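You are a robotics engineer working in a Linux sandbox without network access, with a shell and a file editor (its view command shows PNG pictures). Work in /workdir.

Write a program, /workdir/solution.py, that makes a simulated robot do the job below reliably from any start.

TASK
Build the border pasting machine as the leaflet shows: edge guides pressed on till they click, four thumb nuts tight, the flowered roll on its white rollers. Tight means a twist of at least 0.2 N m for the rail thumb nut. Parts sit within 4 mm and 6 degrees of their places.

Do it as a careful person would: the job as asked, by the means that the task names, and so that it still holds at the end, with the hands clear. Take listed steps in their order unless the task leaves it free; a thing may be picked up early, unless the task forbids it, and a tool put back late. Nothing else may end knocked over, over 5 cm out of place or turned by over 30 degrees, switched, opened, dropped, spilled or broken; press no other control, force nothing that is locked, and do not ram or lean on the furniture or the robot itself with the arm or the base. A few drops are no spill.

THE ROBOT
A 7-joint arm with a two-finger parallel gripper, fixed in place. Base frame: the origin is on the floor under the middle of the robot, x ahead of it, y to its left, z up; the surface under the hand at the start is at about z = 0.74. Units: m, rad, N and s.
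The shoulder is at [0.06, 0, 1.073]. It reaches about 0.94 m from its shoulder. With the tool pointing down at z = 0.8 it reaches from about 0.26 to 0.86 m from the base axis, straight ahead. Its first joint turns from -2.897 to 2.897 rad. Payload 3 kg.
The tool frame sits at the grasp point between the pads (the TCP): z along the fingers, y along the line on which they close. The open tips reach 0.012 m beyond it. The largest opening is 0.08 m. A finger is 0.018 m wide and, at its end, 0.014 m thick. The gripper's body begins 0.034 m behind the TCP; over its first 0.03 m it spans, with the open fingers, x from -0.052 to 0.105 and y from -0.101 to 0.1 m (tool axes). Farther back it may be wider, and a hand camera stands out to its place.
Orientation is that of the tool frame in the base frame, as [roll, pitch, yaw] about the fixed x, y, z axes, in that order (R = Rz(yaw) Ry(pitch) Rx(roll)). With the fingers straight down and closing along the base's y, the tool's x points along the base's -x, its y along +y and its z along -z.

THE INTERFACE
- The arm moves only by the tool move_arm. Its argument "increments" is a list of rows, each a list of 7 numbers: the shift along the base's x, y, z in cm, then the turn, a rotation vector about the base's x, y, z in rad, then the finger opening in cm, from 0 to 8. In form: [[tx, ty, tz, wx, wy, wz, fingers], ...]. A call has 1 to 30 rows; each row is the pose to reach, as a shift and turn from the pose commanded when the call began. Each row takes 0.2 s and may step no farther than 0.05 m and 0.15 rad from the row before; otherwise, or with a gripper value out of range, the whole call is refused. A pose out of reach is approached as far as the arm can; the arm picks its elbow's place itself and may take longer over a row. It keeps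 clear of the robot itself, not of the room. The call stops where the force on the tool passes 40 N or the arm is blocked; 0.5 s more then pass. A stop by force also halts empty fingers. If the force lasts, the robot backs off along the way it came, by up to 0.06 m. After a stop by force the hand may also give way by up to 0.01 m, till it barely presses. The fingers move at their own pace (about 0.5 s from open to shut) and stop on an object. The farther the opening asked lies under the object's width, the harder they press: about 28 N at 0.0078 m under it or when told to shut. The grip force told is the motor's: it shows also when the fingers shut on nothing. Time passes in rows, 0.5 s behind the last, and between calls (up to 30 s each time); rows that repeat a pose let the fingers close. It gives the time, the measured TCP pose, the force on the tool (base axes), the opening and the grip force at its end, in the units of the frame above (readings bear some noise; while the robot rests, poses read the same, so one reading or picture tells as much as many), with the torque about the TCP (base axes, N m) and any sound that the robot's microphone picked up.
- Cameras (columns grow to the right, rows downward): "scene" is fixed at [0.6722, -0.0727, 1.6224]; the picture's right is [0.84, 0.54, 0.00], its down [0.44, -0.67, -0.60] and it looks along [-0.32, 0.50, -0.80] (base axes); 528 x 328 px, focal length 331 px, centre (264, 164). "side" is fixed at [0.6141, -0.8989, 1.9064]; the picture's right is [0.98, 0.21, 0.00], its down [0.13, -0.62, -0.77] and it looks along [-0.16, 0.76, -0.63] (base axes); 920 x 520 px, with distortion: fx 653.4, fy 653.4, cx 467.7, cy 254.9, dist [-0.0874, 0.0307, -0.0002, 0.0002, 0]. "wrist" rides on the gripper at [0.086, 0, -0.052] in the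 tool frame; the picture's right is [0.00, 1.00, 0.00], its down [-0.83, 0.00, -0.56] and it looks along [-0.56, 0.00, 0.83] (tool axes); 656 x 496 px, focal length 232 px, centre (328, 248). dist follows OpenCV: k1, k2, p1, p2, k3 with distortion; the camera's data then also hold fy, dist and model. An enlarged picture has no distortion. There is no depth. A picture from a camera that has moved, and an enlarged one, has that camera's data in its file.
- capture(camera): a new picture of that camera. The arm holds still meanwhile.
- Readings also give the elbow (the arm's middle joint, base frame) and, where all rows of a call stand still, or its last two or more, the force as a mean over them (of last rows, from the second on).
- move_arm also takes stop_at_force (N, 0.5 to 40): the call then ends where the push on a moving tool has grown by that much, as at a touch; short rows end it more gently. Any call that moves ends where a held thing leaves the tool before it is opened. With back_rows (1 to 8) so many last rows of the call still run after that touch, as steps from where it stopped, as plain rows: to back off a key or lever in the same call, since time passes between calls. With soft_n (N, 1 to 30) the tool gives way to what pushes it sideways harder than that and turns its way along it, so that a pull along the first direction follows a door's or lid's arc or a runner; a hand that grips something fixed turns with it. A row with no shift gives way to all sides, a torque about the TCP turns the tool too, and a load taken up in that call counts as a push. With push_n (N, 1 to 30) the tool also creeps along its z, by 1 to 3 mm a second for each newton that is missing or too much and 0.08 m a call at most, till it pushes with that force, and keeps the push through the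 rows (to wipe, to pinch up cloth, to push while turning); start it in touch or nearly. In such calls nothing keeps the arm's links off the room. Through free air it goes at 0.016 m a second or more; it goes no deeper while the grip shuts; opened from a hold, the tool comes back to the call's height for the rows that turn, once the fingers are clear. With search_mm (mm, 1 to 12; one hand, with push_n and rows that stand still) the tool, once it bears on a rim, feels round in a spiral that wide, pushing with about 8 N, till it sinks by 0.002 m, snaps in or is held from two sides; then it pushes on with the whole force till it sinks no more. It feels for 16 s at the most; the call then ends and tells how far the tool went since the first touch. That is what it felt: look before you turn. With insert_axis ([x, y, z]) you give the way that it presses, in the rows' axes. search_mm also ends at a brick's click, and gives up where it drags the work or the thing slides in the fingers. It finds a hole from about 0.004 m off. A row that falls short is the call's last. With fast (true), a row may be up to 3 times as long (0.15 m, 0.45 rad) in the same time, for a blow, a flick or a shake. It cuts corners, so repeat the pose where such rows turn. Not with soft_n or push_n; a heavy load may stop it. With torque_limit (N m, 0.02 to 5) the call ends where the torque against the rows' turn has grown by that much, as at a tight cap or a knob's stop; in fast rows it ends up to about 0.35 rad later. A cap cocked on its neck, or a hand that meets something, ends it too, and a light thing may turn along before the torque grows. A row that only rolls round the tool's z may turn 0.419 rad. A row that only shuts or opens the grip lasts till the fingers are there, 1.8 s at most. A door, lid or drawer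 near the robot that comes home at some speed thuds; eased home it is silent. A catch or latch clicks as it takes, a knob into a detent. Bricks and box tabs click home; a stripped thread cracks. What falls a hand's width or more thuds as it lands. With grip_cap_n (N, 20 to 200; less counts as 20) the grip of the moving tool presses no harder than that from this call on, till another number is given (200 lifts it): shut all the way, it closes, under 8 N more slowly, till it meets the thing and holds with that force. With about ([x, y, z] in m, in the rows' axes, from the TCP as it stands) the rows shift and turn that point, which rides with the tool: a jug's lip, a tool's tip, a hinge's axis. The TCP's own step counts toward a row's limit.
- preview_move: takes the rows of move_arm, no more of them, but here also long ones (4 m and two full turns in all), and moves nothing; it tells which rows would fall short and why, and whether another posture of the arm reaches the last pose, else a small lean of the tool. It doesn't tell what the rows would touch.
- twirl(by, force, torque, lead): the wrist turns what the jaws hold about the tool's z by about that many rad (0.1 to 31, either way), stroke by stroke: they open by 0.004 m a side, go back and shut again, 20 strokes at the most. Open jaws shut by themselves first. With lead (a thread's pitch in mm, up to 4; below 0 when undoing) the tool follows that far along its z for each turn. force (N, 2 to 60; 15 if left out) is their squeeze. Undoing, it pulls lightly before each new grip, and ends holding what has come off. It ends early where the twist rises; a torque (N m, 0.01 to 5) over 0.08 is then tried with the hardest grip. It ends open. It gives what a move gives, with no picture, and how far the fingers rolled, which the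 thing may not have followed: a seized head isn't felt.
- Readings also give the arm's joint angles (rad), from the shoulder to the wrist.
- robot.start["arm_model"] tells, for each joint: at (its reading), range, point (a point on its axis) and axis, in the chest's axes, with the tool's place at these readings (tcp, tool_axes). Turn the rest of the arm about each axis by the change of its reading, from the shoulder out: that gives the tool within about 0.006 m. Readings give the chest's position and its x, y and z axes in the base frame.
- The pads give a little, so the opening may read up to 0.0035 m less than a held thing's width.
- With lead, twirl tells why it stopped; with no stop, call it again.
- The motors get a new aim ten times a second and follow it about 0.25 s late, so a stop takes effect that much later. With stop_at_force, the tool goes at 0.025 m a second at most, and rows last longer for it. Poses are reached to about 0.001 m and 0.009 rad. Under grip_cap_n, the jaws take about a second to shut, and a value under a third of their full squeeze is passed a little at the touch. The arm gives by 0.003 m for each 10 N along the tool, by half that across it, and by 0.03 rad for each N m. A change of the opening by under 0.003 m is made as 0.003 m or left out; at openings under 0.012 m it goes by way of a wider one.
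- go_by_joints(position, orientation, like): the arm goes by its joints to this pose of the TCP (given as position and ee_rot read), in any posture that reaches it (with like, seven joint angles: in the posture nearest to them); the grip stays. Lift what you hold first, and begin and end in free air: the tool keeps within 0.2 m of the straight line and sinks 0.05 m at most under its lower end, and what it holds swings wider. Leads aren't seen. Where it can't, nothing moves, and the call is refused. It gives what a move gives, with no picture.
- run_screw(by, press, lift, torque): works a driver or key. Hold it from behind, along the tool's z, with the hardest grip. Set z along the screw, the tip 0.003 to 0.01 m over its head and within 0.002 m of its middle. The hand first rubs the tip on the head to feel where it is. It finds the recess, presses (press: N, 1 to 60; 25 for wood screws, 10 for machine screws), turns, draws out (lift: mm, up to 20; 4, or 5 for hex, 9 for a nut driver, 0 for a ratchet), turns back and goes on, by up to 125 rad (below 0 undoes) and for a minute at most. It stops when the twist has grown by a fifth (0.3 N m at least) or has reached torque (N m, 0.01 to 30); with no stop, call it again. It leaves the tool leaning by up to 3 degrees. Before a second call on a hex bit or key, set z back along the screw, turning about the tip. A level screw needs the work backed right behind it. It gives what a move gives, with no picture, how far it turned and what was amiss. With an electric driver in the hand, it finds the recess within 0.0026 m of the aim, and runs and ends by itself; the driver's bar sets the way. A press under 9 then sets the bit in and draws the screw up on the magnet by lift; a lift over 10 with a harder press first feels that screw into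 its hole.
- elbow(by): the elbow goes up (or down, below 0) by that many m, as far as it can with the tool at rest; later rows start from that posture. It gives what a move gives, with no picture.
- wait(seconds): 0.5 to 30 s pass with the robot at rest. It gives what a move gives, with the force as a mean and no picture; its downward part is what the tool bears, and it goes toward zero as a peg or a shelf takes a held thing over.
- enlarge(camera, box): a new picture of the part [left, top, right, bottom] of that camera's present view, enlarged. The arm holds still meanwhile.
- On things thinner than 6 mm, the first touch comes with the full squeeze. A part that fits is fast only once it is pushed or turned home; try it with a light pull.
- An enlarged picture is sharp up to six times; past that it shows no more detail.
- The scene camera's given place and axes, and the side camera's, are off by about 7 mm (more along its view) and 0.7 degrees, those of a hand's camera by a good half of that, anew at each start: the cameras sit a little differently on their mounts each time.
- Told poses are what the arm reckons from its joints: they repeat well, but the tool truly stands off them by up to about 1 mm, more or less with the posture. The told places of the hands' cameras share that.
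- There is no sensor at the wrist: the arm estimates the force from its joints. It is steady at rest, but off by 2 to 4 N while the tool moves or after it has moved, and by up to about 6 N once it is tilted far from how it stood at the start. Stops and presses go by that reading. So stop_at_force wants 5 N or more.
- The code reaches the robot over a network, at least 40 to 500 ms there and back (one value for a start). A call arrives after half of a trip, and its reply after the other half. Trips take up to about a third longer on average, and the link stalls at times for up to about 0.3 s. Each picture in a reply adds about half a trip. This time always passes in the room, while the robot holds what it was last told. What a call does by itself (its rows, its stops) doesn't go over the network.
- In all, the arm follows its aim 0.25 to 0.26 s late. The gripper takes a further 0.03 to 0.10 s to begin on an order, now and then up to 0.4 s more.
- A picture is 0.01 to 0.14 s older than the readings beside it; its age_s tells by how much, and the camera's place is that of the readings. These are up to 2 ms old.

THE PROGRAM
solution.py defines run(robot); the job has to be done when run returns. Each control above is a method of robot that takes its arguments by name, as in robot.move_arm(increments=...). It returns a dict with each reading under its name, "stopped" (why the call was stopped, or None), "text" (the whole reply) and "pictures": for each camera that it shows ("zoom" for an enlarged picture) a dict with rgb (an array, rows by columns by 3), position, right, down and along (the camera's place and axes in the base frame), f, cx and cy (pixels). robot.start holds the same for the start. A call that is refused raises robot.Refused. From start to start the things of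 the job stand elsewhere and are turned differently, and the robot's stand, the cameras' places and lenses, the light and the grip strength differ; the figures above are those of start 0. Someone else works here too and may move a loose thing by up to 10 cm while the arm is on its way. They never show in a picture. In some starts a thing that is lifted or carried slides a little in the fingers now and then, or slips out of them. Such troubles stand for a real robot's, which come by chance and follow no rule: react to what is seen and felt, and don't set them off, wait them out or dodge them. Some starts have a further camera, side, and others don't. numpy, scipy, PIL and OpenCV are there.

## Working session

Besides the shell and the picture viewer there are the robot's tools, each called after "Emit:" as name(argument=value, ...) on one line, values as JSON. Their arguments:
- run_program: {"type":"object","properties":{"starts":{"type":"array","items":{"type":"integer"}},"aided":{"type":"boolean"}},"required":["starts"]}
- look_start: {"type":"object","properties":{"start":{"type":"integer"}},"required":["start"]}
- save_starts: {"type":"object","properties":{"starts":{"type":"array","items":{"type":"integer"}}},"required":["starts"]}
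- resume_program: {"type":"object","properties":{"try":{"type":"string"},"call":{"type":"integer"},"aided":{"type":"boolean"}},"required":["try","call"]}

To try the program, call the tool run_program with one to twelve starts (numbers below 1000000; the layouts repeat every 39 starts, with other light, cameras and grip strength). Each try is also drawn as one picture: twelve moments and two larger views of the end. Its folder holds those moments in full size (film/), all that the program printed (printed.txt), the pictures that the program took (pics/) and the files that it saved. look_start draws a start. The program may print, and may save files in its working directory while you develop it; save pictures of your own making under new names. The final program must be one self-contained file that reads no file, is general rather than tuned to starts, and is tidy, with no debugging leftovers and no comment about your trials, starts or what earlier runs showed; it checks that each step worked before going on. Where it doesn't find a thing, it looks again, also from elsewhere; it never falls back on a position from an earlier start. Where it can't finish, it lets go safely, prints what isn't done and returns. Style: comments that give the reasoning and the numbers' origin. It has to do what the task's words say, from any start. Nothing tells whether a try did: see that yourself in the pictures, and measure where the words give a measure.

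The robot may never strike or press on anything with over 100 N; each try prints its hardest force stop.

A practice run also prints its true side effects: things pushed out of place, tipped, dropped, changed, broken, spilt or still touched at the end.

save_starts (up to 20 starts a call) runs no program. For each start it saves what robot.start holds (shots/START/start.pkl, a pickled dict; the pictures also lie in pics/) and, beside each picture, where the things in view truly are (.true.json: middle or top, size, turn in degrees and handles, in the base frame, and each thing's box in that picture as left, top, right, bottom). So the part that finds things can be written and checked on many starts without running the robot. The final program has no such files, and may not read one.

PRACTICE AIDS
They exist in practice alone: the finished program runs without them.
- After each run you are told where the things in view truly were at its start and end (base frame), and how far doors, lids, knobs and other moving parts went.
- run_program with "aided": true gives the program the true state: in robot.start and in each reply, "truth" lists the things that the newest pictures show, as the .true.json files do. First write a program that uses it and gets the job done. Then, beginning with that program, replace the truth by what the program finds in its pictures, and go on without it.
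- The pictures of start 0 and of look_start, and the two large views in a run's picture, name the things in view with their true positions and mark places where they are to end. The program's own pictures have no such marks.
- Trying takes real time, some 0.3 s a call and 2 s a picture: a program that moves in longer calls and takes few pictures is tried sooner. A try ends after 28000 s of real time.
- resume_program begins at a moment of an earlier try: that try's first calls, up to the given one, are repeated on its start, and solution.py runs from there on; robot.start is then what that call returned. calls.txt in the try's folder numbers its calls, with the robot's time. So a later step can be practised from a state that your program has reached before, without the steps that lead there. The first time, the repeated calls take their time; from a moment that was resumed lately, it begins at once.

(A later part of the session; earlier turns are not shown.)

```bash
cd /workdir && cat src/60*.py
```

```text
# ---------------------------------------------------------------- taking and setting down

TOUCH = 7.0  # N; the force reading itself wanders by up to 4 N while the arm moves
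SLIDES = [pose(spin(Y * turn * DEG), (x, 0, z))  # ways in which a thing can slide between flat pads
          for z, x, turn in [*itertools.product((0, 5, 10), (0, -6, 6), (0,)),
                             *itertools.product((0, 6), (0,), (-6, 6, -14, 14, -25, 25))]]


def box_round(shape, where, margin):
    low, high = shape.bounds[:, 0].min(0), shape.bounds[:, 1].max(0)
    return apply(where, corners_round((low + high) / 2, (high - low) / 2 + margin))


class Hands(Planner):
    """Carries out moves. What it is about to touch, it first measures with the hand turned as it
    will be at the touch: the arm's own errors are then the same in both, and cancel."""

    def come_over(self, above, check):
        """Go to the pose that `above` gives, by way of one that has the camera over the fingers'
        aim, and `check` at each. The two pictures' rays meet at 35 degrees, which tells the depth."""
        views = []
        for aside, back in [(65, 35), (65, 70), (60, 110), (30, 60), (0, 40)]:
            over = above() @ pose(None, (-aside, 0, -back))
            if self.clear(over, self.things(), 13) and self.reachable(over):
                self.travel(over)
                check(views)
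                break
        self.travel(above())
        check(views)

    def check_part(self, part, views):
        """Add a picture of a loose part to the views, and measure it and its board in them."""
        kind = part.kind
        views.append(self.picture(box_round(kind.shape, part.pose, 18)))
        others = around(part.pose[:3, 3], 200, self.things(part)[1:])
        turn = 0.002 if kind.axis is Z and angle_between(part.pose[:3, 2], Z) < DEG else 0.03  # upright is upright
        where, quality = fit(kind.shape, kind.colour, part.pose, views, 5, shift=2, turn=turn, others=others, slack=0.15)
        if quality < SEEN - 0.1 * (len(views) == 1):  # in the first picture it lies in the hand's shadow
            raise Mislaid(part, 'is not where it was')
        if len(views) > 1:  # one picture alone can mislead
            part.pose = kind.righted(where)
            for board, lying in around(where[:3, 3], 40, self.boards.items()):
                self.fit_board(board, [lying], views, slack=0.15, **NUDGED)

    def check_frame(self, views):
        """Add a picture of the frame to the views, and measure it in them."""
        was = self.frame
        views.append(self.picture(box_round(FRAME, was, 6)))
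        if not self.fit_frame(views):
            self.find_frame_again()
            raise Trouble('the frame is not where it was')
        if len(views) == 1:
            self.frame = was

    def find_frame_again(self):
        self.follow_frame([view for view in [self.overview(*self.frame[:2, 3])] if view])

    def fit_frame(self, views, slack=0.15):
        others = [(part.kind.shape, self.place_of(part)) for part in self.parts if part is not self.load]
        where, quality = fit(FRAME, 'green', standing(self.frame), views, 6,
                             others=around(self.frame[:3, 3], 250, others), slack=slack, **NUDGED)
        if quality > FRAME_SEEN:
            self.frame = where
        return quality > FRAME_SEEN

    def holding(self):
        """Whether the fingers are as far apart as their load is wide. The pads give by up to 3.5,
        and on nothing they shut to 0."""
        width = self.load.held.width
        return max(1.2, width - 4.5) < self.arm.width < width + 2.5

    def load_view(self):
        view = self.camera.picture(box_round(self.load.kind.shape, self.place_of(self.load), 14))
        if not self.holding():
            raise Mislaid(self.load, 'has slipped out of the fingers')
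        return view

    def fit_load(self, shape, view, slides, shift, turn):
        """The load's pose and the fit's quality, for the likeliest of these slides in the fingers."""
        kind, tool, was = self.load.kind, self.arm.tool, self.place_of(self.load)

        def merit(found):  # of two that fit alike, the lesser slide is the likelier
            slid = difference(found[0], was)
            return found[1] - 0.005 * np.linalg.norm(slid[:3]) - 0.002 * np.linalg.norm(slid[3:]) / DEG

        where, quality = max((fit(shape, kind.colour, tool @ slide @ inv(tool) @ was, [view], 3, shift=shift,
                                  turn=(0.02, turn, 0.02), axes=tool[:3, :3], slack=0.01) for slide in slides), key=merit)
        if kind.axis is not None:  # a spin about its own axis can't be seen and doesn't matter
            where = pose(swing(was[:3, :3] @ kind.axis, where[:3, :3] @ kind.axis) @ was[:3, :3], where[:3, 3])
        return where, quality

    def learn_grip(self):
        """Keep the look of the load as it sits in the fingers, before it is lifted."""
        kind, grip, view = self.load.kind, self.load.held, self.load_view()
        slides = SLIDES[:3 if kind is RAIL else 1]  # only its holes tell where along it the fingers are
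        where, quality = self.fit_load(kind.shape, view, slides, (1, 0.3, 1), 0.02)
        if quality > WELL_SEEN:
            grip.tool, grip.imprint = inv(where) @ self.arm.tool, Imprint(view, kind.shape, kind.colour, where)

    def check_grip(self):
        """Measure how the load sits in the hand, where it may have slid."""
        kind, grip, view = self.load.kind, self.load.held, self.load_view()
        for shape, least in [(grip.imprint, SEEN + 0.1), (kind.shape, SEEN)][grip.imprint is None:]:
            fits = [self.fit_load(shape, view, SLIDES, (2, 0.3, 2), 0.05)]
            # Nothing slides upward, so a higher pose counts only where the old height doesn't fit.
            if apply(fits[0][0], grip.tool[:3, 3])[2] > self.arm.tool[2, 3] + 1:
                fits.insert(0, self.fit_load(shape, view, SLIDES[:1], (2, 0.3, 0.05), 0.05))
            for where, quality in fits:
                if quality > least:
                    grip.tool = inv(where) @ self.arm.tool
                    return
        if not grip.given_up:
            raise Mislaid(self.load, 'is not seen in the hand')

    def feel_to(self, tool, stride=1.5):
        """Go straight to a pose so slowly that a touch stops the arm within 2 mm, despite its lag.
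        Gives how far it stopped short."""
        way = unit(tool[:3, 3] - self.arm.aim[:3, 3])
        self.arm.follow([tool, tool], stride=stride, stop_at_force=TOUCH)
        return (tool[:3, 3] - self.arm.tool[:3, 3]) @ way

    def reach_in(self, tool):
        """Bring the open fingers down to a pose. Tells whether they got there."""
        arm = self.arm
        arm.follow([tool @ pose(None, (2 - HOVER) * Z)] * 2)
        if self.feel_to(tool, 2) > 2.5:
            return False
        if arm.stopped:
            arm.follow([shifted(arm.tool, 0.6 * Z)] * 2)  # so that the tips don't drag as they close
        return True

    def reach_for(self, part, move):
        """Bring the fingers to a loose part as it now lies. Gives the pose that they aimed at."""
        def aim():
            if move.grip is None:  # a push keeps its height and its way
                return shifted(move.pick.tool, (part.pose - planned)[:3, 3] * (1, 1, 0))
            return part.pose @ inv(planned) @ move.pick.tool

        arm, planned = self.arm, part.pose
        arm.opening = move.pick.opening
        self.come_over(lambda: aim() @ pose(None, -HOVER * Z), lambda views: self.check_part(part, views))
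        tool = aim()
        if room(tool, arm.opening, self.things(part), 0) < -1 - self.daring:
            raise Trouble(f'the {part.kind.name} lies otherwise than was planned for')
        if not self.reach_in(tool):
            self.failed += (tool,)
            raise Mislaid(part, 'could not be reached by the fingers')
        return tool

    def shove(self, part, move):
        """Push a part along, slowly enough for it not to roll away, and see where it has got to."""
        tool = self.reach_for(part, move)
        self.failed += (tool,)  # should the part stay, another push is tried
        self.feel_to(shifted(tool, (move.put.tool - move.pick.tool)[:3, 3]), 2)
        part.pose = shifted(part.pose, (self.arm.tool - tool)[:3, 3] * (1, 1, 0))
        self.back_off()
        self.find_again(part)

    def catch(self, part, move):
        """Let go of a part that has been laid on its side, and take it for the next move. It would
        roll off by some 5 mm a second, so the fingers stay down and turn across it at once."""
        arm, way, pick = self.arm, self.turn_about(part, move), move.onward.pick
        self.let_go(WIDE if way else move.put.opening, [*way[::4], way[-1]] if way else [])
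        if not way or arm.stopped:
            raise Mislaid(part, 'could not be taken anew')
        arm.set_opening(pick.opening)
        if not arm.follow([pick.tool] * 2, stride=3):
            raise Mislaid(part, 'could not be reached by the fingers')
        self.grasp(part, move.onward, pick.tool)

    def grasp(self, part, move, tool):
        """Close the fingers, which have come to about this pose, on a part."""
        arm = self.arm
        part.held, self.load = Grip(move.grip.tool @ inv(tool) @ arm.tool, move.grip.width, 0), part
        arm.set_opening(move.grip.width - 9)  # the full squeeze comes at 7.8 under the width
        if not self.holding():
            self.failed += (tool,)
            self.let_go(move.pick.opening)
            raise Mislaid(part, 'did not come between the fingers')
        self.learn_grip()

    def lift(self):
        """Raise the load straight up till it is clear of everything."""
        arm, part, things, start = self.arm, self.load, self.things(), self.arm.aim
        rises = [shifted(start, rise * Z) for rise in range(5, 120, 5)]
        above = next((tool for tool in rises if self.clear(tool, things, 6)), rises[-1])
        if not arm.follow([above, above], stride=8) and self.holding():  # it is caught on something
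            self.feel_to(start)
            self.let_go(arm.width + 8)
            raise Mislaid(part, 'could not be lifted')

    def bring_over(self, part, move):
        """Carry the load to just over its place. Gives the pose that it is to take there."""
        arm, things = self.arm, self.things()
        self.lift()
        self.check_grip()
        goal = move.place @ move.stance
        rise = next(rise for rise in range(10, 200, 2) if gaps(apply(goal, part.kind.skin) + rise * Z, things, 8).min() >= 8)
        if move.halt is None or move.halt.places:
            in_frame = inv(self.frame) @ goal
            self.come_over(lambda: shifted(self.frame @ in_frame @ part.held.tool, rise * Z), self.check_frame)
            goal = self.frame @ in_frame
        else:
            self.travel(shifted(goal @ part.held.tool, rise * Z))
        self.check_grip()
        tool = goal @ part.held.tool
        if room(tool, move.put.opening, self.things(), 0) < -1 - self.daring or arm.posture(tool) is None:
            self.failed += (tool,)
            raise Trouble(f'the {part.kind.name} cannot be set down as it now sits in the fingers')
        arm.follow([shifted(tool, (rise - 2) * Z)] * 2)
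        return goal

    def let_go(self, opening, way=()):
        """Open the fingers and, where a way is given, go along it at once."""
        arm, part = self.arm, self.load
        part.pose, part.held, self.load = self.place_of(part), None, None
        if way:
            arm.opening = opening
            arm.follow([arm.aim, arm.aim, *way], turn=0.42, fast=True)
        else:
            arm.set_opening(opening)

    def back_off(self):
        self.arm.follow([self.arm.aim @ pose(None, -HOVER * Z)] * 2, stride=8)
```

```bash
cd /workdir && cat src/70*.py
```

```text
# ---------------------------------------------------------------- fixing parts in their seats

PINNED = {GUIDE: 1.7, NUT: 6.0}  # how far over its seat each meets its catch or its thread
PITCH = 1.0                      # of the studs, which are M6
TIGHT = 0.2                      # N m, as the task says


class Fitter(Hands):
    """Lowers parts into their places, presses them home and screws them down."""

    def lower(self, goal, early=0.0):
        """Lower the load till it is at its goal, or `early` over it where it goes onto a pin."""
        arm, tool = self.arm, goal @ self.load.held.tool
        short = self.feel_to(shifted(tool, max(0.0, early - 4) * Z)) + max(0.0, early - 4)
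        if early and short > early + 3 and self.holding():  # it stands on the pin's top
            arm.send([arm.aim] * 3, push_n=8, search_mm=3, insert_axis=[0, 0, -1])
            short = (arm.tool - tool)[2, 3]
        if not self.holding():
            raise Mislaid(self.load, 'has slipped out of the fingers')
        if short > (early + 3 if early else 6):  # it may have slid that far unseen; a rib of the floor is 8 high
            self.failed += (tool,)
            raise Trouble(f'the {self.load.kind.name} met something {short:.0f} mm over its place')

    def clicked(self):
        return any('snap' in sound or 'click' in sound for sound in self.arm.heard)

    def press(self, lowest):
        """Press down till a click is heard. The arm gives, so each step of 2 mm adds some 5 N; it
        would stop by itself at 40 N. Its joints also give outward, which would cock the part: each
        step takes back the sideways drift, and the sideways push at 0.35 mm a newton."""
        arm, start, idle = self.arm, self.arm.tool, self.arm.force
        for _ in range(12):
            if self.clicked() or arm.force[2] > 34 or arm.tool[2, 3] < lowest:
                break
            back = ((start - arm.tool)[:3, 3] + 0.35 * (arm.force - idle)) * (1, 1, 0)
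            arm.follow([shifted(arm.aim, back - 2 * Z)], stride=1.2)
        arm.follow([pose(start[:3, :3], arm.tool[:3, 3])] * 2)

    def press_on(self, part, move, goal):
        """Press an edge guide onto its peg. If it slides in the fingers first, their tips push it."""
        arm = self.arm
        self.press(goal[2, 3] + part.held.tool[2, 3] - 3)
        self.let_go(move.put.opening)
        self.back_off()
        if not self.clicked():
            tips = pose(arm.aim[:3, :3], goal[:3, 3] + (part.kind.half[2] + TIP) * Z)
            arm.set_opening(0)
            self.feel_to(tips)
            self.press(tips[2, 3] - 2)
            self.back_off()
        if not self.clicked():
            raise Mislaid(part, 'did not click')

    def screw_on(self, part, move, goal):
        """Run a nut down its stud and tighten it. It takes 38 rad, of which one call does 17."""
        arm, twist = self.arm, 0.0
        self.let_go(move.put.opening)
        for count in range(5):
            arm.note(arm.robot.twirl(by=31, lead=PITCH, torque=TIGHT + 0.05))
            arm.aim, arm.opening = arm.tool, arm.width
            twist = self.tighten() if arm.stopped or count >= 2 else 0.0
            if twist >= TIGHT:
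                break
        part.pose = goal
        self.back_off()
        if twist < TIGHT:
            raise Mislaid(part, f'took a twist of only {twist:.2f} N m')

    def tighten(self):
        """Turn the nut between the fingers with the hardest grip; gives the twist that it took.
        The pads bite best once in every 30 degrees, so they go round by over twice that. The twist
        counts from what the open hand shows as it turns, which is the friction of its own joints."""
        arm, opening = self.arm, self.arm.opening

        def twists(count):
            """The reading is noisy, so it is averaged with what the arm's giving (0.03 rad a N m) tells."""
            for _ in range(count):
                arm.send([arm.aim @ pose(spin(0.04 * Z))])
                yield (arm.twist + difference(arm.tool, arm.aim)[5] / 0.03) / 2

        arm.follow([arm.aim @ pose(spin(min(0, 0.3 - arm.joints[6]) * Z))])  # room for the last joint
        idle = np.mean([*twists(7)])
        arm.set_opening(0)
        most = np.convolve([*twists(28)], [0.5, 0.5], 'valid').max()
        arm.set_opening(opening)
        return most - idle


# ---------------------------------------------------------------- the job

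STUDS = np.array([(x, y, WALL_TOP) for x in (-STUD_X, STUD_X) for y in (-STUD_Y, STUD_Y)])
WALL_GRIPS = [grip.or_turned(Z, (0, 180), grip.tool[:3, 3])  # between the slots, where no part is in the way
              for grip in pinches([(x, y, WALL_TOP) for x in (2, -67, 97) for y in (-STUD_Y, STUD_Y)], 10, (13,), (0,))]
FARTHEST = 790.0           # from the shoulder; pointing straight down, the tool reaches 800
DARINGS = (0.0, 0.8, 1.6)  # a plan is sought with room to spare first, and last with fingertips that may graze


class Job(Fitter):
    def in_frame(self, point):
        return np.all(np.abs(apply(inv(self.frame), point)[:2]) < (HALF_LENGTH, WALL_OUT + 5))

    def way_nearer(self):
        """A free slide of the frame that brings all its studs 15 mm within reach, if they aren't in reach."""
        studs = apply(self.frame, STUDS)
        excess = self.distance_out(studs).max() - FARTHEST
        inward = self.arm.azimuth(studs[self.distance_out(studs).argmax()]) + np.pi
        things = [*self.fixtures[1:], *self.boards.items(), *((part.kind.shape, part.pose) for part in self.loose())]
        foot = apply(self.frame, border(HALF_LENGTH, 80, 5))
        for turn in np.array([0, 20, -20, 40, -40, 55, -55]) * DEG if excess > 0 else ():
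            slide = toward(inward + turn) * (excess + 15) / np.cos(turn)
            if all(gaps(foot + share * slide, things).min() > 2 for share in (0.25, 0.5, 0.75, 1)):
                return slide
        return None

    def draw_frame_near(self):
        """A nut can only be turned from straight above, so the frame is drawn up by a wall if need be."""
        arm, things, slide, self.daring = self.arm, self.things(), self.way_nearer(), 0.0
        holds = [self.hold((FRAME, self.frame), self.frame @ tool, grip.width, (4, 2.5), things)
                 for grip in WALL_GRIPS for tool in grip.comings] if slide is not None else []
        for hold in sorted(filter(None, holds), key=lambda hold: hold.cost + self.distance_out(hold.tool[:3, 3]) / 200)[:1]:
            on_frame, arm.opening = inv(self.frame) @ hold.tool, hold.opening
            self.come_over(lambda: self.frame @ on_frame @ pose(None, -HOVER * Z), self.check_frame)
            if self.reach_in(self.frame @ on_frame):
                arm.set_opening(0)
                start = arm.tool
                arm.follow([shifted(arm.aim, slide)] * 2, stride=3)
                self.frame = shifted(self.frame, arm.tool[:3, 3] - start[:3, 3])
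                arm.set_opening(hold.opening)
            self.back_off()
            self.find_frame_again()

    def choose(self, kind, seat):
        """The part that is easiest to bring to a seat, or else one that is in its way, and that
        part's next move. One that is in the hand or has fallen into the frame goes first."""
        if self.load and (self.load.kind is not kind or self.load.held.given_up):
            return self.load, self.aside()
        parts = [self.load] if self.load else self.loose(kind)
        parts = [part for part in parts if self.in_frame(part.pose[:3, 3])] or parts
        for self.daring in DARINGS:
            for depth in range(len(kind.halts) + 1):
                plans = [(part, move) for part in parts for move in [self.plan(part, seat, depth)] if move]
                if plans:
                    return min(plans, key=lambda plan: plan[1].cost)
            for plan in filter(None, map(self.make_way, () if self.load else parts)):
                return plan
        if self.load:
            return self.load, self.aside()
        for self.daring in DARINGS:
            for plan in filter(None, map(self.plan_shove, parts)):
                return plan
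        raise Trouble(f'no {kind.name} was found that the fingers can get at')

    def aside(self):
        """A move that sets the load down on an open spot, or else where it came from."""
        for self.daring in DARINGS[::2]:
            move = self.plan_aside(self.load) or self.plan_back(self.load)
            if move:
                return move
        raise Trouble(f'there is no room to set the {self.load.kind.name} down')

    def carry(self, part, move):
        """Carry out a move. Tells whether the part has come to its seat."""
        goal, early = move.place @ move.stance, 0 if move.halt else PINNED.get(part.kind, 0)
        off = part.pose[:3, 3] - goal[:3, 3]
        on_pin = early and self.load is None and np.linalg.norm(off[:2]) < 3 and off[2] < early + 3
        if self.load is None:
            self.grasp(part, move, self.reach_for(part, move))
        if not on_pin:  # pulling at one that is would lift the whole frame
            self.arm.heard = []
            goal = self.bring_over(part, move)
            self.lower(goal, early)
        if early:
            (self.press_on if part.kind is GUIDE else self.screw_on)(part, move, goal)
            return True
        if move.onward and move.halt.rolls:
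            self.catch(part, move)
            return self.carry(part, move.onward)
        self.let_go(move.put.opening)
        self.back_off()
        if move.halt:
            part.pose = part.kind.squared(move.place @ move.halt.rest)
            self.find_again(part)
        return move.halt is None

    def check_seat(self, part, seat):
        """Measure a part against its seat; the limits leave room for the measurement's own error."""
        kind, part.pose = part.kind, self.frame @ seat
        views = self.close_views(part, 60)
        self.fit_frame(views, 0.7)
        goal = self.frame @ seat
        part.pose, quality = fit(kind.shape, kind.colour, goal, views, 4, shift=2, turn=0.03, others=self.things(part)[1:])
        off = difference(part.pose, goal)
        free = X if kind is RAIL else kind.axis  # a rail's sides mirror the frame, but its studs let it roll no way
        if free is not None:
            off[3:] = np.cross(off[3:], goal[:3, :3] @ free)
        if quality < SEEN - 0.08 or np.linalg.norm(off[:3]) > 3.2 or np.linalg.norm(off[3:]) > 4.5 * DEG:
            raise Mislaid(part, 'is not in its place')
        part.seat = seat

    def get_clear(self):
        """Draw the hand back along its fingers, or lift its load, till it is free to travel."""
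        arm = self.arm
        arm.aim = arm.tool
        if self.load and not self.holding():
            self.let_go(arm.width + 20)
        if self.load:
            self.lift()
        elif not self.clear(arm.tool, self.things(), 13):
            self.back_off()

    def recover(self, trouble):
        """Get free, and look for the part that was lost track of."""
        load, lost = self.load, trouble.part if isinstance(trouble, Mislaid) else None
        self.get_clear()
        if self.load:
            self.load.held.troubles += 1
            self.load.held.imprint = None  # it may have been taken at a wrong pose
        elif lost or load:
            self.find_again(lost or load)

    def build_in(self, kind, seat):
        """Go on till a part of this kind is in this seat. A trouble leads to a new look and plan,
        and every third one to a look round the whole bench."""
        trouble, troubles, looks = None, 0, [0, 60, -60]
        for _ in range(20):
            try:
                if trouble:
                    trouble, last = None, trouble
                    self.recover(last)
                if self.top is None:
                    self.take_stock()
                while self.load is None and looks and (self.missing(kind) or troubles >= 3):
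                    troubles = 0
                    self.look_round(looks.pop(0))
                if self.load is None:
                    self.draw_frame_near()
                part, move = self.choose(kind, seat)
                if move.grip is None:
                    self.shove(part, move)
                elif self.carry(part, move):
                    return self.check_seat(part, seat)
            except Trouble as new:
                trouble, troubles = new, troubles + 1
                print(f'{kind.name}: {trouble}')
                if troubles > 5:
                    break
        raise Trouble(f'the {kind.name} could not be built in')

    def stand_clear(self):
        """Leave the hand empty and well over everything."""
        for _ in range(3):
            try:
                self.get_clear()
                if self.load:
                    self.load.held.troubles += 2
                    self.carry(self.load, self.aside())
            except Trouble as trouble:
                print(f'Clearing the hand: {trouble}')
        if self.load:  # with no open spot to be had, it is lowered onto what lies under it
            self.feel_to(shifted(self.arm.aim, (BENCH - self.arm.aim[2, 3]) * Z))
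            self.let_go(self.arm.width + 8)
            self.back_off()
        self.arm.follow([shifted(self.arm.aim, max(0, BENCH + TALLEST - self.arm.aim[2, 3]) * Z)])


def run(robot):
    job, todo = Job(robot), list(STEPS)
    try:
        while todo:
            job.build_in(*todo[0])
            todo.pop(0)
        print('The machine is built.')
    except Exception as trouble:  # whatever it was, the hand mustn't be left holding a part
        print(f'Stopped: {trouble}. Not built in:', ', '.join(kind.name for kind, _ in todo))
    try:
        job.stand_clear()
    except (Trouble, robot.Refused) as trouble:
        print(f'The hand could not be taken clear: {trouble}')
```

```bash
cd /workdir && grep -H -E "slipped|left the tool|leaves the tool|thud" runs/0{27,28,29,30,35,36,37,39}*/log.txt | cut -c1-260
```

```text
runs/028_start52/log.txt:   #865 move_arm rows=17 {} t=2151 z=853.7 F=[-0.5, -1.0, -1.1] w=16.4 q3=0.08 stopped in row 9: the held thing left the tool; the commanded pose is now the measured one 
runs/028_start52/log.txt:thumb nut: the arm was held up on its way (stopped in row 9: the held thing left the tool; the commanded pose is now the measured one)
runs/028_start56/log.txt:   #330 move_arm rows=21 {} t=630 z=810.1 F=[-0.8, 0.8, 0.4] w=6.2 q3=0.29 stopped in row 3: the held thing left the tool; the commanded pose is now the measured one 
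runs/028_start56/log.txt:white roller: the arm was held up on its way (stopped in row 3: the held thing left the tool; the commanded pose is now the measured one)
runs/028_start56/log.txt:   #425 move_arm rows=28 {} t=790 z=832.5 F=[0.3, 0.5, -0.6] w=6.6 q3=0.64 stopped in row 9: the held thing left the tool; the commanded pose is now the measured one 
runs/028_start56/log.txt:edge guide: the arm was held up on its way (stopped in row 9: the held thing left the tool; the commanded pose is now the measured one)
runs/028_start56/log.txt:   #580 move_arm rows=25 {} t=1054 z=850.3 F=[-0.4, -1.5, -0.3] w=7.6 q3=-0.08 stopped in row 11: the held thing left the tool; the commanded pose is now the measured on 
runs/028_start56/log.txt:rail: the arm was held up on its way (stopped in row 11: the held thing left the tool; the commanded pose is now the measured one)
runs/028_start73/log.txt:   #430 move_arm rows=28 {} t=836 z=795.1 F=[1.4, 0.6, 0.1] w=18.7 q3=0.87 stopped in row 7: the held thing left the tool; the commanded pose is now the measured one 
runs/028_start73/log.txt:edge guide: the arm was held up on its way (stopped in row 7: the held thing left the tool; the commanded pose is now the measured one)
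runs/029_start57/log.txt:   #318 move_arm rows=15 {} t=591 z=853.0 F=[0.8, -0.6, -1.2] w=8.1 q3=-0.10 stopped in row 5: the held thing left the tool; the commanded pose is now the measured one 
runs/029_start57/log.txt:white roller: the arm was held up on its way (stopped in row 5: the held thing left the tool; the commanded pose is now the measured one)
runs/029_start77/log.txt:   #295 move_arm rows=4 {} t=572 z=787.3 F=[-1.8, -0.7, 0.8] w=7.7 q3=-0.15 stopped in row 4: the held thing left the tool; the commanded pose is now the measured one 
runs/029_start77/log.txt:white roller: the white roller has slipped out of the fingers
runs/030_start142/log.txt:   #313 move_arm rows=16 {} t=586 z=845.9 F=[-1.2, 0.5, 0.4] w=6.4 q3=-0.31 stopped in row 8: the held thing left the tool; the commanded pose is now the measured one 
runs/030_start142/log.txt:white roller: the arm was held up on its way (stopped in row 8: the held thing left the tool; the commanded pose is now the measured one)
runs/030_start55/log.txt:   #341 move_arm rows=22 {} t=684 z=860.4 F=[-0.6, 0.8, 1.0] w=5.9 q3=2.44 stopped in row 4: the held thing left the tool; the commanded pose is now the measured one 
runs/030_start55/log.txt:white roller: the arm was held up on its way (stopped in row 4: the held thing left the tool; the commanded pose is now the measured one)
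runs/030_start59/log.txt:   #151 move_arm rows=18 {} t=342 z=866.2 F=[-0.2, -0.7, -0.7] w=0.0 q3=0.23 stopped in row 4: the held thing left the tool; the commanded pose is now the measured one 
runs/030_start59/log.txt:trough: the arm was held up on its way (stopped in row 4: the held thing left the tool; the commanded pose is now the measured one)
runs/030_start59/log.txt:   #568 move_arm rows=15 {} t=1124 z=1093.9 F=[-1.2, 0.0, 1.2] w=0.0 q3=0.24 stopped in row 13: the held thing left the tool; the commanded pose is now the measured on ['heard: thud, thud']
runs/030_start59/log.txt:edge guide: the arm was held up on its way (stopped in row 13: the held thing left the tool; the commanded pose is now the measured one)
runs/035_start90/log.txt:   #445 move_arm rows=23 {} t=936 z=814.9 F=[-0.5, 0.0, 0.5] w=18.9 q3=0.40 stopped in row 16: the held thing left the tool; the commanded pose is now the measured on 
runs/035_start90/log.txt:edge guide: the arm was held up on its way (stopped in row 16: the held thing left the tool; the commanded pose is now the measured one)
runs/035_start90/log.txt:   #588 move_arm rows=24 {} t=1215 z=851.0 F=[-0.5, 0.0, -0.6] w=6.8 q3=0.16 stopped in row 7: the held thing left the tool; the commanded pose is now the measured one 
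runs/035_start90/log.txt:rail: the arm was held up on its way (stopped in row 7: the held thing left the tool; the commanded pose is now the measured one)
runs/035_start93/log.txt:   #165 move_arm rows=30 {'stop_at_force': 7.0} t=359 z=824.2 F=[0.0, -1.3, 1.4] w=0.0 q3=-0.44 stopped in row 15: the held thing left the tool; the commanded pose is now the measured on 
runs/035_start93/log.txt:trough: the trough has slipped out of the fingers
runs/036_start61/log.txt:   #390 move_arm rows=26 {} t=801 z=829.0 F=[0.3, 0.2, 0.9] w=4.9 q3=0.39 stopped in row 9: the held thing left the tool; the commanded pose is now the measured one 
runs/036_start61/log.txt:edge guide: the arm was held up on its way (stopped in row 9: the held thing left the tool; the commanded pose is now the measured one)
runs/036_start66/log.txt:   #548 move_arm rows=23 {} t=1139 z=871.8 F=[0.0, -0.8, -0.6] w=7.3 q3=-0.08 stopped in row 5: the held thing left the tool; the commanded pose is now the measured one 
runs/036_start66/log.txt:rail: the arm was held up on its way (stopped in row 5: the held thing left the tool; the commanded pose is now the measured one)
runs/036_start68/log.txt:   #751 move_arm rows=18 {} t=2002 z=802.0 F=[1.1, -0.6, 1.3] w=16.1 q3=0.25 stopped in row 4: the held thing left the tool; the commanded pose is now the measured one 
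runs/036_start68/log.txt:thumb nut: the arm was held up on its way (stopped in row 4: the held thing left the tool; the commanded pose is now the measured one)
runs/036_start68/log.txt:   #845 move_arm rows=16 {} t=2357 z=794.5 F=[1.4, -2.9, 1.7] w=17.6 q3=0.20 stopped in row 8: the held thing left the tool; the commanded pose is now the measured one 
runs/036_start68/log.txt:thumb nut: the arm was held up on its way (stopped in row 8: the held thing left the tool; the commanded pose is now the measured one)
runs/037_start72/log.txt:   #314 move_arm rows=19 {} t=582 z=860.5 F=[-0.5, 0.4, 0.4] w=6.2 q3=-0.59 stopped in row 10: the held thing left the tool; the commanded pose is now the measured on 
runs/037_start72/log.txt:white roller: the arm was held up on its way (stopped in row 10: the held thing left the tool; the commanded pose is now the measured one)
runs/037_start72/log.txt:   #634 move_arm rows=24 {} t=1286 z=819.0 F=[-0.3, -0.3, 0.6] w=19.0 q3=0.25 stopped in row 20: the held thing left the tool; the commanded pose is now the measured on 
runs/037_start72/log.txt:edge guide: the arm was held up on its way (stopped in row 20: the held thing left the tool; the commanded pose is now the measured one)
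runs/039_start128/log.txt:edge guide: the edge guide has slipped out of the fingers
runs/039_start192/log.txt:   #374 move_arm rows=30 {} t=727 z=869.7 F=[-1.2, -2.1, 0.4] w=5.3 q3=-0.03 stopped in row 23: the held thing left the tool; the commanded pose is now the measured on ['heard: thud']
runs/039_start192/log.txt:edge guide: the arm was held up on its way (stopped in row 23: the held thing left the tool; the commanded pose is now the measured one)
runs/039_start192/log.txt:   #425 move_arm rows=28 {} t=834 z=840.0 F=[-0.5, -0.4, -0.4] w=7.0 q3=-0.03 stopped in row 24: the held thing left the tool; the commanded pose is now the measured on 
runs/039_start192/log.txt:edge guide: the arm was held up on its way (stopped in row 24: the held thing left the tool; the commanded pose is now the measured one)
runs/039_start192/log.txt:   #975 move_arm rows=27 {} t=2168 z=868.7 F=[0.4, -1.5, -0.5] w=16.8 q3=-0.02 stopped in row 5: the held thing left the tool; the commanded pose is now the measured one 
runs/039_start192/log.txt:thumb nut: the arm was held up on its way (stopped in row 5: the held thing left the tool; the commanded pose is now the measured one)
```

```bash
cd /workdir && cat src/45*.py
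```

```text
# ---------------------------------------------------------------- finding the parts

SEEN = 0.58  # a right fit has a quality of 0.7 and more, a wrong one 0.5 and less
WELL_SEEN = 0.72  # short of this, a shadow's edge may have passed for a part's
FRAME_SEEN = 0.45  # the frame's edges are green on green, and parts hide many of them


def nearest(views, point, count):
    showing = [view for view in views if view.shows(point, 10)]
    return sorted(showing, key=lambda view: np.linalg.norm(view.eye - point))[:count]


def best_fit(shape, colour, guesses, views, reach, **options):
    return max((fit(shape, colour, guess, views, reach, **options) for guess in guesses),
               key=lambda found: found[1], default=(None, 0.0))


def centred(views, colour, point, radius):
    """The point at which the rays to the middle of the colour round a point meet."""
    for _ in range(5):
        normal, push = 0.02 * np.eye(3), 0.02 * point
        for view in views:
            disc = view.project(point) + rings(np.linspace(0.2, 1, 6), 0)[:, :2] * radius * view.f / view.depth(point)
            weights = view.sample(view.likeness(colour), disc[None])[0] * np.linalg.norm(disc - disc.mean(0), axis=1)
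            ray = view.ray(np.average(disc, axis=0, weights=weights + 1e-3))
            across = np.eye(3) - np.outer(ray, ray)
            normal, push = normal + across, push + across @ view.eye
        point = np.linalg.solve(normal, push)
    return point


def recognise(kind, where, views, others):
    """The pose of a part that lies about there, from close views, and the fit's quality."""
    guesses = [where @ turn for turn in kind.guesses]
    if kind.half.max() < 20:
        middle = centred(views, kind.colour, where[:3, 3], 1.3 * kind.half.max())
        guesses += [pose(guess[:3, :3], middle) for guess in guesses]
    else:  # far pictures tell a height least well
        guesses += [shifted(guess, up * Z) for guess in guesses for up in (-7, 7)]
    where, _ = best_fit(kind.shape, kind.colour, guesses, views, 6, shift=8, turn=0.5, others=others)
    return fit(kind.shape, kind.colour, where, views, 2, others=others)


def blobs(mask, least):
    """The connected areas of a mask that have at least so many cells."""
    labels, count = ndimage.label(mask)
    return [labels == k for k in range(1, count + 1) if (labels == k).sum() >= least]


def bench_top(views, middle):
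    """The rectangle that holds all of the bench's paint: its pose and half sides."""
    grid = level_grid(middle, (900, 900), 5)
    paint = ndimage.binary_opening(mosaic(views, 'bench', grid, BENCH) > 0.5, iterations=2)
    centre, sides, degrees = cv2.minAreaRect(np.float32(grid[np.any(blobs(paint, 300), axis=0)]))
    return flat(*centre, BENCH, degrees * DEG), np.array(sides) / 2


def heaps(views, area, half):
    """Mounds over pale areas that are larger than any part. The heap of cloth is 115 high, and its
    sides rise by 1.5 in 1."""
    grid = level_grid(area, half, 4)
    pale = ndimage.binary_closing(mosaic(views, 'cloth', grid, BENCH + 10) > 0.4, iterations=2)
    for blob in blobs(ndimage.binary_opening(pale, np.ones((7, 7))), 1500):
        height = np.minimum(1.5 * 4 * ndimage.distance_transform_edt(np.pad(blob, 1))[1:-1, 1:-1], 115)
        rims = [(cv2.approxPolyDP(cv2.convexHull(np.float32(grid[blob & (height >= z)])), 4, True), z)
                for z in (0, 0.9 * height.max())]
        yield Shape().solid([(x, y, BENCH + z) for rim, z in rims for x, y in rim[:, 0]])


def board_guesses(homes, parts):
    return [flat(*part.pose[:2, 3], BENCH, heading(part.pose[:3, 0])) @ turn @ inv(flat(x, y, 0, yaw))
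            for kind, x, y, yaw in homes for part in parts if part.kind is kind for turn in END_FOR_END]


class Survey(Bench):
    """Finds the frame, the parts and what else stands on the bench."""

    def find_frame(self):
        """Its place to a centimetre or two. The scene camera tells where to look first."""
        shoulder, ahead = self.arm.points[0], self.arm.azimuth(self.arm.tool[:3, 3])
        scene = View(self.arm.robot.start['pictures']['scene'])
        places = [where[:3, 3] for _, where in FRAME_PATTERN.search([scene], pose(None, shoulder), (850, 850), 0.4)]
        for place in places[:2] + [shoulder + 550 * toward(ahead + turn * DEG) for turn in (0, 40, -40, 80, -80)]:
            view = self.overview(*place[:2])
            for _, where in FRAME_PATTERN.search([view], pose(None, place), (250, 250), 0.5) if view else ():
                return where, view
        raise Trouble('the frame was not found')

    def overviews(self, middle, aside=0.0):
        """Overlapping pictures of the bench to both sides of a point."""
        places = [(-110, y, 0) for y in (130, 380)] + [(130, y, 0) for y in (380, 130, -130, -380)]
        places += [(-110, y, 0) for y in (-380, -130)]
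        places = apply(flat(*middle, self.arm.azimuth(middle)), np.array(places) + aside)
        return [view for view in (self.overview(x, y) for x, y, _ in places) if view]

    def stand_frame(self, guess, views):
        """The frame looks much the same from both ends; its slots tell which is which."""
        where = FRAME_PATTERN.search(views, guess, (60, 60), -1)[0][1]
        views = nearest(views, where[:3, 3], 3)
        ends = [fit(FRAME, 'green', where @ turn, views, 14, **UPRIGHT)[0] for turn in END_FOR_END]
        self.frame, _ = best_fit(FRAME, 'green', ends, views, 6, **UPRIGHT)

    def calibrate(self, views):
        """Learn the camera's mount from the frame, seen from four sides, and from the pads."""
        middle = apply(self.frame, (0, 0, 45))
        close = [self.view(middle, [250], (150, 150, 40), [turn], (slant, 30, 45))
                 for turn, slant in [(-90, 42), (0, 5), (90, 42), (180, 15)]]
        close = [view for view in close if view]
        self.overview(*(middle - 200 * toward(self.arm.azimuth(middle)))[:2])  # the bench behind the pads
        pads = self.camera.picture(apply(self.arm.tool, corners_round(np.zeros(3), (12, 58, 14))))
        self.frame = self.camera.learn_mount(close + views[:1], self.frame, pads, self.arm.tool)
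        for view in views + close:
            view.camera = view.told @ self.camera.mount
        return close

    def take_stock(self):
        guess, view = self.find_frame()
        views = [view, *self.overviews(guess[:3, 3])]
        self.camera.learn_tint(views, apply(guess, np.vstack([border(150, 105, 0), border(180, 135, 0)])))
        self.stand_frame(guess, views)
        self.find_leaflet(views)
        views += self.calibrate(views)
        self.find_leaflet(views)
        self.top = bench_top(self.screened(views), self.frame)
        self.list_parts(views)

    def find_leaflet(self, views):
        self.furniture = [(BENCH_SLAB, np.eye(4))]
        for _, where in LEAFLET_PATTERN.search(views, self.frame, (600, 600), 0.35)[:1]:
            self.furniture.append((LEAFLET, fit(LEAFLET, 'white', where, views, 20, **UPRIGHT)[0]))

    def screens(self):
        return [*self.furniture[1:], (FRAME, self.frame)]

    def screened(self, views):
        """The views, told what the leaflet and the frame hide in them."""
        for view in views:
            view.uncovered(self.screens())
        return views

    def look_round(self, aside=0.0):
        """Find the frame and all loose things anew."""
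        views = self.overviews(self.frame[:3, 3], aside)
        self.follow_frame(views)
        self.list_parts(self.screened(views))

    def follow_frame(self, views):
        """Find the frame where it may have been moved to; it isn't turned end for end by that."""
        places = [where for _, where in FRAME_PATTERN.search(views, self.frame, (140, 140), 0)[:2]]
        guesses = [where @ turn for where in places for turn in END_FOR_END
                   if (where @ turn)[:3, 0] @ self.frame[:3, 0] > 0]
        found = [fit(FRAME, 'green', guess, nearest(views, guess[:3, 3], 3), 14, **UPRIGHT)[0] for guess in guesses]
        where, quality = best_fit(FRAME, 'green', [self.frame, *found], nearest(views, self.frame[:3, 3], 4), 5, **UPRIGHT)
        if quality > FRAME_SEEN:
            self.frame = where

    def missing(self, kind):
        return kind.count - sum(part.kind is kind for part in self.parts)

    def loose(self, kind=None):
        return [part for part in self.parts if part.seat is None and kind in (None, part.kind)]

    def possible(self, kind, where):
        """Whether a part can be there: within the arm's 940 mm, and neither in the ground nor in
        the leaflet, whose margin looks like a long, pale part."""
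        skin, leaflet = apply(where, kind.skin), self.furniture[1:]
        return (self.distance_out(where[:3, 3]) < 940 and (skin[:, 2] - self.ground(skin)).min() > -6
                and np.median(gaps(skin, leaflet, 40)) > (25 if kind.colour == 'white' else 0))

    def sightings(self, kind, views, area, half):
        """Parts of a kind that the views show where no known part lies, the likeliest first."""
        places = [(score, place, rests) for pattern, rests in kind.sights
                  for score, place in pattern.search(views, area, half, 0.3)]
        found = []
        for score, place, rests in sorted(places, key=lambda sighting: -sighting[0]):
            guesses = [place @ rest for rest in rests]
            middle = guesses[0][:3, 3]
            if (len(found) < kind.count + 3 and self.possible(kind, guesses[0])
                    and not any(part.covers(middle) for part in self.loose() + found)):
                where, quality = best_fit(kind.shape, kind.colour, guesses, nearest(views, middle, 4), 7,
                                          shift=5, turn=0.1, others=self.screens())
                found.append(Part(kind, where, score + quality))
        return sorted(found, key=lambda part: -part.score)

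    def fit_board(self, board, guesses, views, **beliefs):
        others = [thing for thing in self.things()[1:] if thing[0] not in self.boards]
        where, quality = best_fit(board, 'tan', guesses, views, 8, others=others, **beliefs)
        if quality > SEEN:
            self.boards[board] = standing(where)

    def list_parts(self, views):
        self.parts, spares = [part for part in self.parts if part.seat is not None], []
        self.heaps = list(heaps(views, *self.top))
        for kind in filter(self.missing, KINDS):
            found, wanted = self.sightings(kind, views, self.top[0], self.top[1] + 10), self.missing(kind)
            self.parts += found[:wanted]
            spares += found[wanted:]
        for board, homes in HOMES:
            last = [self.boards[board]] if board in self.boards else []
            self.fit_board(board, board_guesses(homes, self.loose()) + last, views, **UPRIGHT)
        for part in sorted(self.loose(), key=lambda part: self.arm.azimuth(part.pose[:3, 3])):
            self.confirm(part)
        self.admit(spares)

    def admit(self, sighted):
        """Take in those of the sighted parts that are still missing and stand a close look."""
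        for part in sighted:
            if self.missing(part.kind) and not self.doubles(part, part.pose):
                self.parts.append(part)
                self.confirm(part)

    def doubles(self, part, where):
        """Whether another part of the same kind is known to lie there."""
        return any(other is not part and other.kind is part.kind
                   and np.linalg.norm(self.place_of(other)[:3, 3] - where[:3, 3]) < 9 for other in self.parts)

    def confirm(self, part):
        """Measure a loose part from close by, or strike it off where it isn't there."""
        kind, views = part.kind, self.close_views(part)
        others = around(part.pose[:3, 3], 200, self.things(part)[1:])
        where, quality = recognise(kind, part.pose, views, others) if views else (part.pose, 0)
        if quality > SEEN and self.possible(kind, where) and not self.doubles(part, where):
            part.pose = kind.squared(where)
        else:
            self.parts.remove(part)

    def find_again(self, part):
        """Look for a part where it was, and then round about there."""
        kind, last = part.kind, part.pose[:3, 3]
        self.confirm(part)
        if self.missing(kind):
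            views = [self.view(np.r_[last[:2], BENCH], [330, 430], (190, 190, 0), turns)
                     for turns in [(-50, -20, 0), (50, 80, 20)]]
            views = self.screened([view for view in views if view])
            self.admit(self.sightings(kind, views, pose(None, last), (170, 170)))
```

```bash
cd /workdir && cat src/28*.py
```

```text
# ---------------------------------------------------------------- kinds of parts

TIP = 12.0                          # the fingers' reach beyond the TCP
DOWN = np.diag([1.0, -1.0, -1.0])   # the tool pointing down, its camera toward +x
ON_SIDE = spin(Y * np.pi / 2)       # lays a part's z along x
ON_BACK = spin(X * np.pi / 2)       # lays a part's z along y


def turns_about(axis, degrees):
    return [pose(spin(axis * angle * DEG)) for angle in degrees]


def combined(first, second):
    return [a @ b for a in first for b in second]


def level(z, rot=None):
    return pose(rot, z * Z)


END_FOR_END = turns_about(Z, (0, 180))
EITHER_WAY_UP = combined(END_FOR_END, turns_about(X, (0, 180)))
ROLLING = combined(END_FOR_END, turns_about(X, range(-30, 31, 5)))
SPINNING = turns_about(Z, range(0, 360, 10))
ANY_AXIS = [pose(spin(Z * 2.4 * k) @ spin(Y * np.arccos(1 - k / 20))) for k in range(41)]  # 32 deg apart


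class Grip:
    """The tool's pose in a part's axes, the width between the pads, and how second-rate it is.
    `comings` are the poses from which the closing fingers bring the part into this grip."""

    def __init__(self, tool, width, cost):
        self.tool, self.width, self.cost, self.comings = tool, width, cost, tool[None]
        self.imprint, self.troubles = None, 0  # these are kept for the grip that the hand has

    @property
    def given_up(self):
        """After two troubles a part is set down, to be looked at and taken anew."""
        return self.troubles >= 2

    def or_turned(self, axis, degrees, about, cost=0):
        """The fingers square a part that lies askew by these angles about a point."""
        self.cost += cost
        self.comings = pose(None, about) @ np.array(turns_about(axis, degrees)) @ pose(None, -about) @ self.tool
        return self


def pinches(places, width, depths, leans=(0, 8, -8, 16, -16, 25, -25), about=np.eye(4)):
    """Grips from above that close along y, then turned by `about`; the first place and depth are
    the best. A depth is how far the tips reach past the place, a lean lowers the camera's side."""
    grips = []
    for (i, place), (j, depth), lean in itertools.product(enumerate(places), enumerate(depths), leans):
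        rot = spin(Y * lean * DEG) @ DOWN
        grips.append(Grip(about @ pose(rot, place + (depth - TIP) * rot[:, 2]), width,
                          0.7 * i + j + abs(lean - leans[0]) / 10))
    return grips


class Halt:
    """A way to set a part down halfway. It is let go in one of the (cost, pose) stances over a
    place and falls into its `rest`. The places are in the frame's axes; with none, any spot will do."""

    def __init__(self, rest, stances, places=(), rolls=False):
        self.rest, self.stances, self.places, self.rolls = rest, stances, places, rolls


def on_the_flat(shape, rot=np.eye(3), leans=(0,), rolls=False):
    """Set down on a level spot, leaning by angles from which it rights itself."""
    corners = np.vstack([corners for corners, _ in shape.solids])
    stances = [(lean / 4, level(-(corners @ tilted[2]).min(), tilted))
               for lean in leans for tilted in [spin(Y * lean * DEG) @ rot]]
    return Halt(stances[0][1], stances, rolls=rolls)


def in_a_wide_slot():
    """The hand can't turn a flat wiper right up: its body would be in the bench. But a wide slot
    takes the wiper's edge at a slant, 5 deep, and stands it up when it is let go."""
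    stances = [(lean / 4, pose(tilted, (0, 1.5, WALL_TOP - 5) + 13 * tilted[:, 2]))
               for lean in (20, 25, 30, 35, 40) for tilted in [spin(X * lean * DEG)]]
    places = [flat(x, 0, 0, yaw * DEG) for x, width, bottom in SLOTS if width > 5 and bottom > 40 for yaw in (90, -90)]
    return Halt(level(WALL_TOP - 10), stances, places)


class Kind:
    """`sights` pairs the patterns by which a part is found with its poses over a pattern's place.
    `twins` are the turns that leave it as it was, and `axis` is the one about which it is round.
    It is built in with one of its `grips`; `turning_grips` bring it to its `halts`, of which the
    first is the nearest to its seat. `guesses` are the turns to try when it is looked at closely.
    Where its neighbours keep the fingers up, it may be let go in its slots, `drops` over its seat."""

    def __init__(self, name, count, shape, colour, sights, twins, grips, axis=None,
                 turning_grips=(), halts=None, guesses=(np.eye(4),), drops=(0,)):
        self.name, self.count, self.shape, self.colour, self.sights = name, count, shape, colour, sights
        self.twins, self.axis, self.guesses = np.array(twins), axis, guesses
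        self.grips, self.turning_grips, self.halts = grips, list(turning_grips), halts or [on_the_flat(shape)]
        self.seatings = [(0.4 * drop, level(drop)) for drop in drops]
        self.skin = shape.skin(4.0)
        self.half = np.abs(self.skin).max(0)

    def righted(self, where):
        """A small part that is within the pictures' error of standing upright does so."""
        if self.axis is Z and angle_between(where[:3, 2], Z) < 8 * DEG:
            return pose(swing(where[:3, 2], Z) @ where[:3, :3], where[:3, 3])
        return where

    def squared(self, where):
        """The pose of a round part, spun so that its y is level."""
        if self.axis is None:
            return where
        where = self.righted(where)
        axis = where[:3, :3] @ self.axis
        across = np.cross(Z, axis)
        if np.linalg.norm(across) < np.sin(3 * DEG):
            return where
        turn = np.arctan2(np.cross(where[:3, 1], across) @ axis, where[:3, 1] @ across)
        return where @ pose(spin(self.axis * turn))


def oblong(colour, inner, outer, z):
    return Pattern(colour, patch((-inner[0], inner[0]), (-inner[1], inner[1]), z, 3), border(*outer, z))


def rings(radii, z):
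    return np.vstack([radius * Shape.spokes(Z, 24) + z * Z for radius in radii])


def banded(z):
    """The roll's pale middle between its two dark bands; its axis lies at this height."""
    def arcs(xs):
        return [(x, y, z + up) for x in xs for y, up in [(0, 24), (-7, 24), (7, 24), (-14, 20), (14, 20)]]
    return Pattern('white', np.array(arcs(range(-32, 33, 4))),
                   np.vstack([arcs([-39, -38, 38, 39] * 3), border(58, 42, z)]))


def along(*stations):
    return [station * X for station in stations]


def askew(places, width):
    """Grips across a round part's z, at all angles to it."""
    return [grip for lean in range(10, 360, 10) for grip in pinches(places, width, (6, 3.5, 1.5), (lean,))]


def overturned_nut():
    """Leaning grips on a nut that lies on its head: only the fingertips' lower corners get down to that."""
    return [grip for lean in (20, 25, 30, 35, 40) for side in (-1, 1)
            for grip in pinches([(5 * side, 0, 2)], 25.5, (0, -1, -2, -3), (180 + lean * side,))]


def by_the_ends(width):
    """Grips along a round part's z, also with the fingers' edges alone."""
    return pinches(along(0, 4, -4, 8, -8), width, (5, 2.5, 0.5, -1.5), (0,), pose(ON_BACK))


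PASTE = Kind('paste roller', 1, roller_shape(21.9, 56, 63), 'red',
             [(oblong('red', (52, 17), (68, 31), 36), [level(36), level(26)])],
             ROLLING, pinches(along(0, 15, -15), 43.8, (12, 9, 6)), X)
PRESS = Kind('press roller', 1, roller_shape(10, 63), 'black',
             [(oblong('black', (59, 6), (70, 17), 22), [level(24), level(14)])],
             ROLLING, pinches(along(0, 15, -15), 20, (8, 6, 4.5)), X, drops=(0, 2, 4, 6))
IDLER = Kind('white roller', 2, roller_shape(8, 63), 'white',
             [(oblong('white', (59, 4), (82, 15), 21), [level(22), level(12)])],
             ROLLING, pinches(along(0, 15, -15), 16, (8, 6, 4.5)), X, drops=(0, 2, 4, 6))
ROLL = Kind('flowered roll', 1, roll_shape(), 'white',
            [(banded(33), [level(33)]), (banded(25), [level(25)])],
            ROLLING, pinches(along(0, 10, -10), 50, (12, 9, 6)), X, pinches(along(22, -22, 32, -32), 50, (9, 6)))
RAIL = Kind('rail', 2, rail_shape(), 'white',
            [(oblong('white', (124, 4), (136, 14), 23), [level(20), level(10)])],
            EITHER_WAY_UP, pinches(along(28, 36, 45), 16, (3, 2), (0, 8, -8, 16)))
TROUGH = Kind('trough', 1, trough_shape(), 'white',
              [(oblong('white', (56, 44), (75, 63), 24), [level(20), level(14)])],
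              END_FOR_END, pinches([(x, y, 12.5) for x in (10, 22, 0, 34) for y in (49.5, -49.5)], 3, (13, 10)))
WIPER = Kind('wiper', 1, wiper_shape(), 'yellow',
             [(oblong('yellow', (74, 1), (92, 14), 25), [level(24), level(15)]),
              (oblong('yellow', (74, 10), (88, 20), 11), [level(9, ON_BACK)])],
             EITHER_WAY_UP, [grip.or_turned(X, degrees, 9 * Z, cost)  # twisted far, it jams in its cradle
                             for degrees, cost in [((0, 10, -10), 0), ((20, -20, 30, -30), 12)]
                             for grip in pinches([13 * Z + x * X for x in (0, 15, -15, 30, -30, 42, -42, 50, -50)],
                                                 3.8, (12, 9, 6.5))],
             turning_grips=pinches(along(0, 15, -15, 30, -30, 45, -45, 58, -58), 26, (5, 3.5, 2, 0.5),
                                   (0, 4, -4, 10, -10), pose(ON_BACK)),
             halts=[in_a_wide_slot(), on_the_flat(wiper_shape(), ON_BACK)],
             guesses=turns_about(X, range(0, 180, 30)), drops=(0, 2, 4, 6))
GUIDE = Kind('edge guide', 2, guide_shape(), 'blue',
             [(oblong('blue', (10, 4), (21, 15), 13), [level(13, ON_SIDE)])],
             SPINNING, pinches([14 * Z], 15, (16, 13), (0,)), Z, askew([4 * Z, 0 * Z, 10 * Z, -10 * Z], 15) + by_the_ends(28),
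             [on_the_flat(guide_shape(), leans=(0, 5, 10, 15)),  # it topples at 28 degrees
              on_the_flat(guide_shape(), ON_SIDE, rolls=True)], ANY_AXIS)
NUT = Kind('thumb nut', 4, nut_shape(), 'brass',
           [(Pattern('brass', rings((6, 8, 10), 16), rings((19, 22), 16), period=0), [level(13)])],
           SPINNING, pinches([2 * Z], 25.5, (7, 5), (0,)), Z, askew([2 * Z], 25.5) + by_the_ends(14) + overturned_nut(),
           [on_the_flat(nut_shape(), leans=(0, 5, 10, 15, 20)),  # it stays aslant from 38 degrees
            on_the_flat(nut_shape(), ON_SIDE, (0, 5, 10), rolls=True)], ANY_AXIS)
KINDS = [TROUGH, RAIL, IDLER, PASTE, PRESS, ROLL, WIPER, GUIDE, NUT]  # look-alikes: the larger first

# Where parts lie on their boards, which tells how the boards lie: kind, x, y and heading.
HOMES = [(ROLLER_BOARD, [(kind, x, -56, np.pi / 2)
                         for kind, (x, _) in zip((PASTE, PRESS, IDLER, IDLER), CRADLES)]),
         (RAIL_BOARD, [(RAIL, 0, -66.6, 0), (RAIL, 0, -23.4, 0)])]

# The leaflet's steps: each part's pose in the frame's axes. Rollers lie in their slots on axles of
# radius 4; the roll, of radius 25, lies on the white rollers, of radius 8 and 42 apart.
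ACROSS = np.pi / 2
STEPS = [(TROUGH, flat(52, 0, FLOOR + 12.5, ACROSS)),
         (PASTE, flat(SLOTS[3][0], 0, SLOTS[3][2] + 4, ACROSS)),
         (WIPER, flat(SLOTS[4][0], 0, SLOTS[4][2] + 13, ACROSS)),
         (PRESS, flat(SLOTS[2][0], 0, SLOTS[2][2] + 4, ACROSS)),
         *((IDLER, flat(x, 0, bottom + 4, ACROSS)) for x, _, bottom in (SLOTS[1], SLOTS[0])),
         *((GUIDE, flat(BAR_X, y, BAR_TOP + 14, 0)) for y in (-PEG_Y, PEG_Y)),
         *((RAIL, flat(0, y, WALL_TOP + 4, 0)) for y in (-STUD_Y, STUD_Y)),
         *((NUT, flat(x, y, WALL_TOP + 8 + 7, 0)) for x in (-STUD_X, STUD_X) for y in (-STUD_Y, STUD_Y)),
         (ROLL, flat(-67, 0, SLOTS[0][2] + 4 + np.sqrt(33 ** 2 - 21 ** 2), ACROSS))]
```

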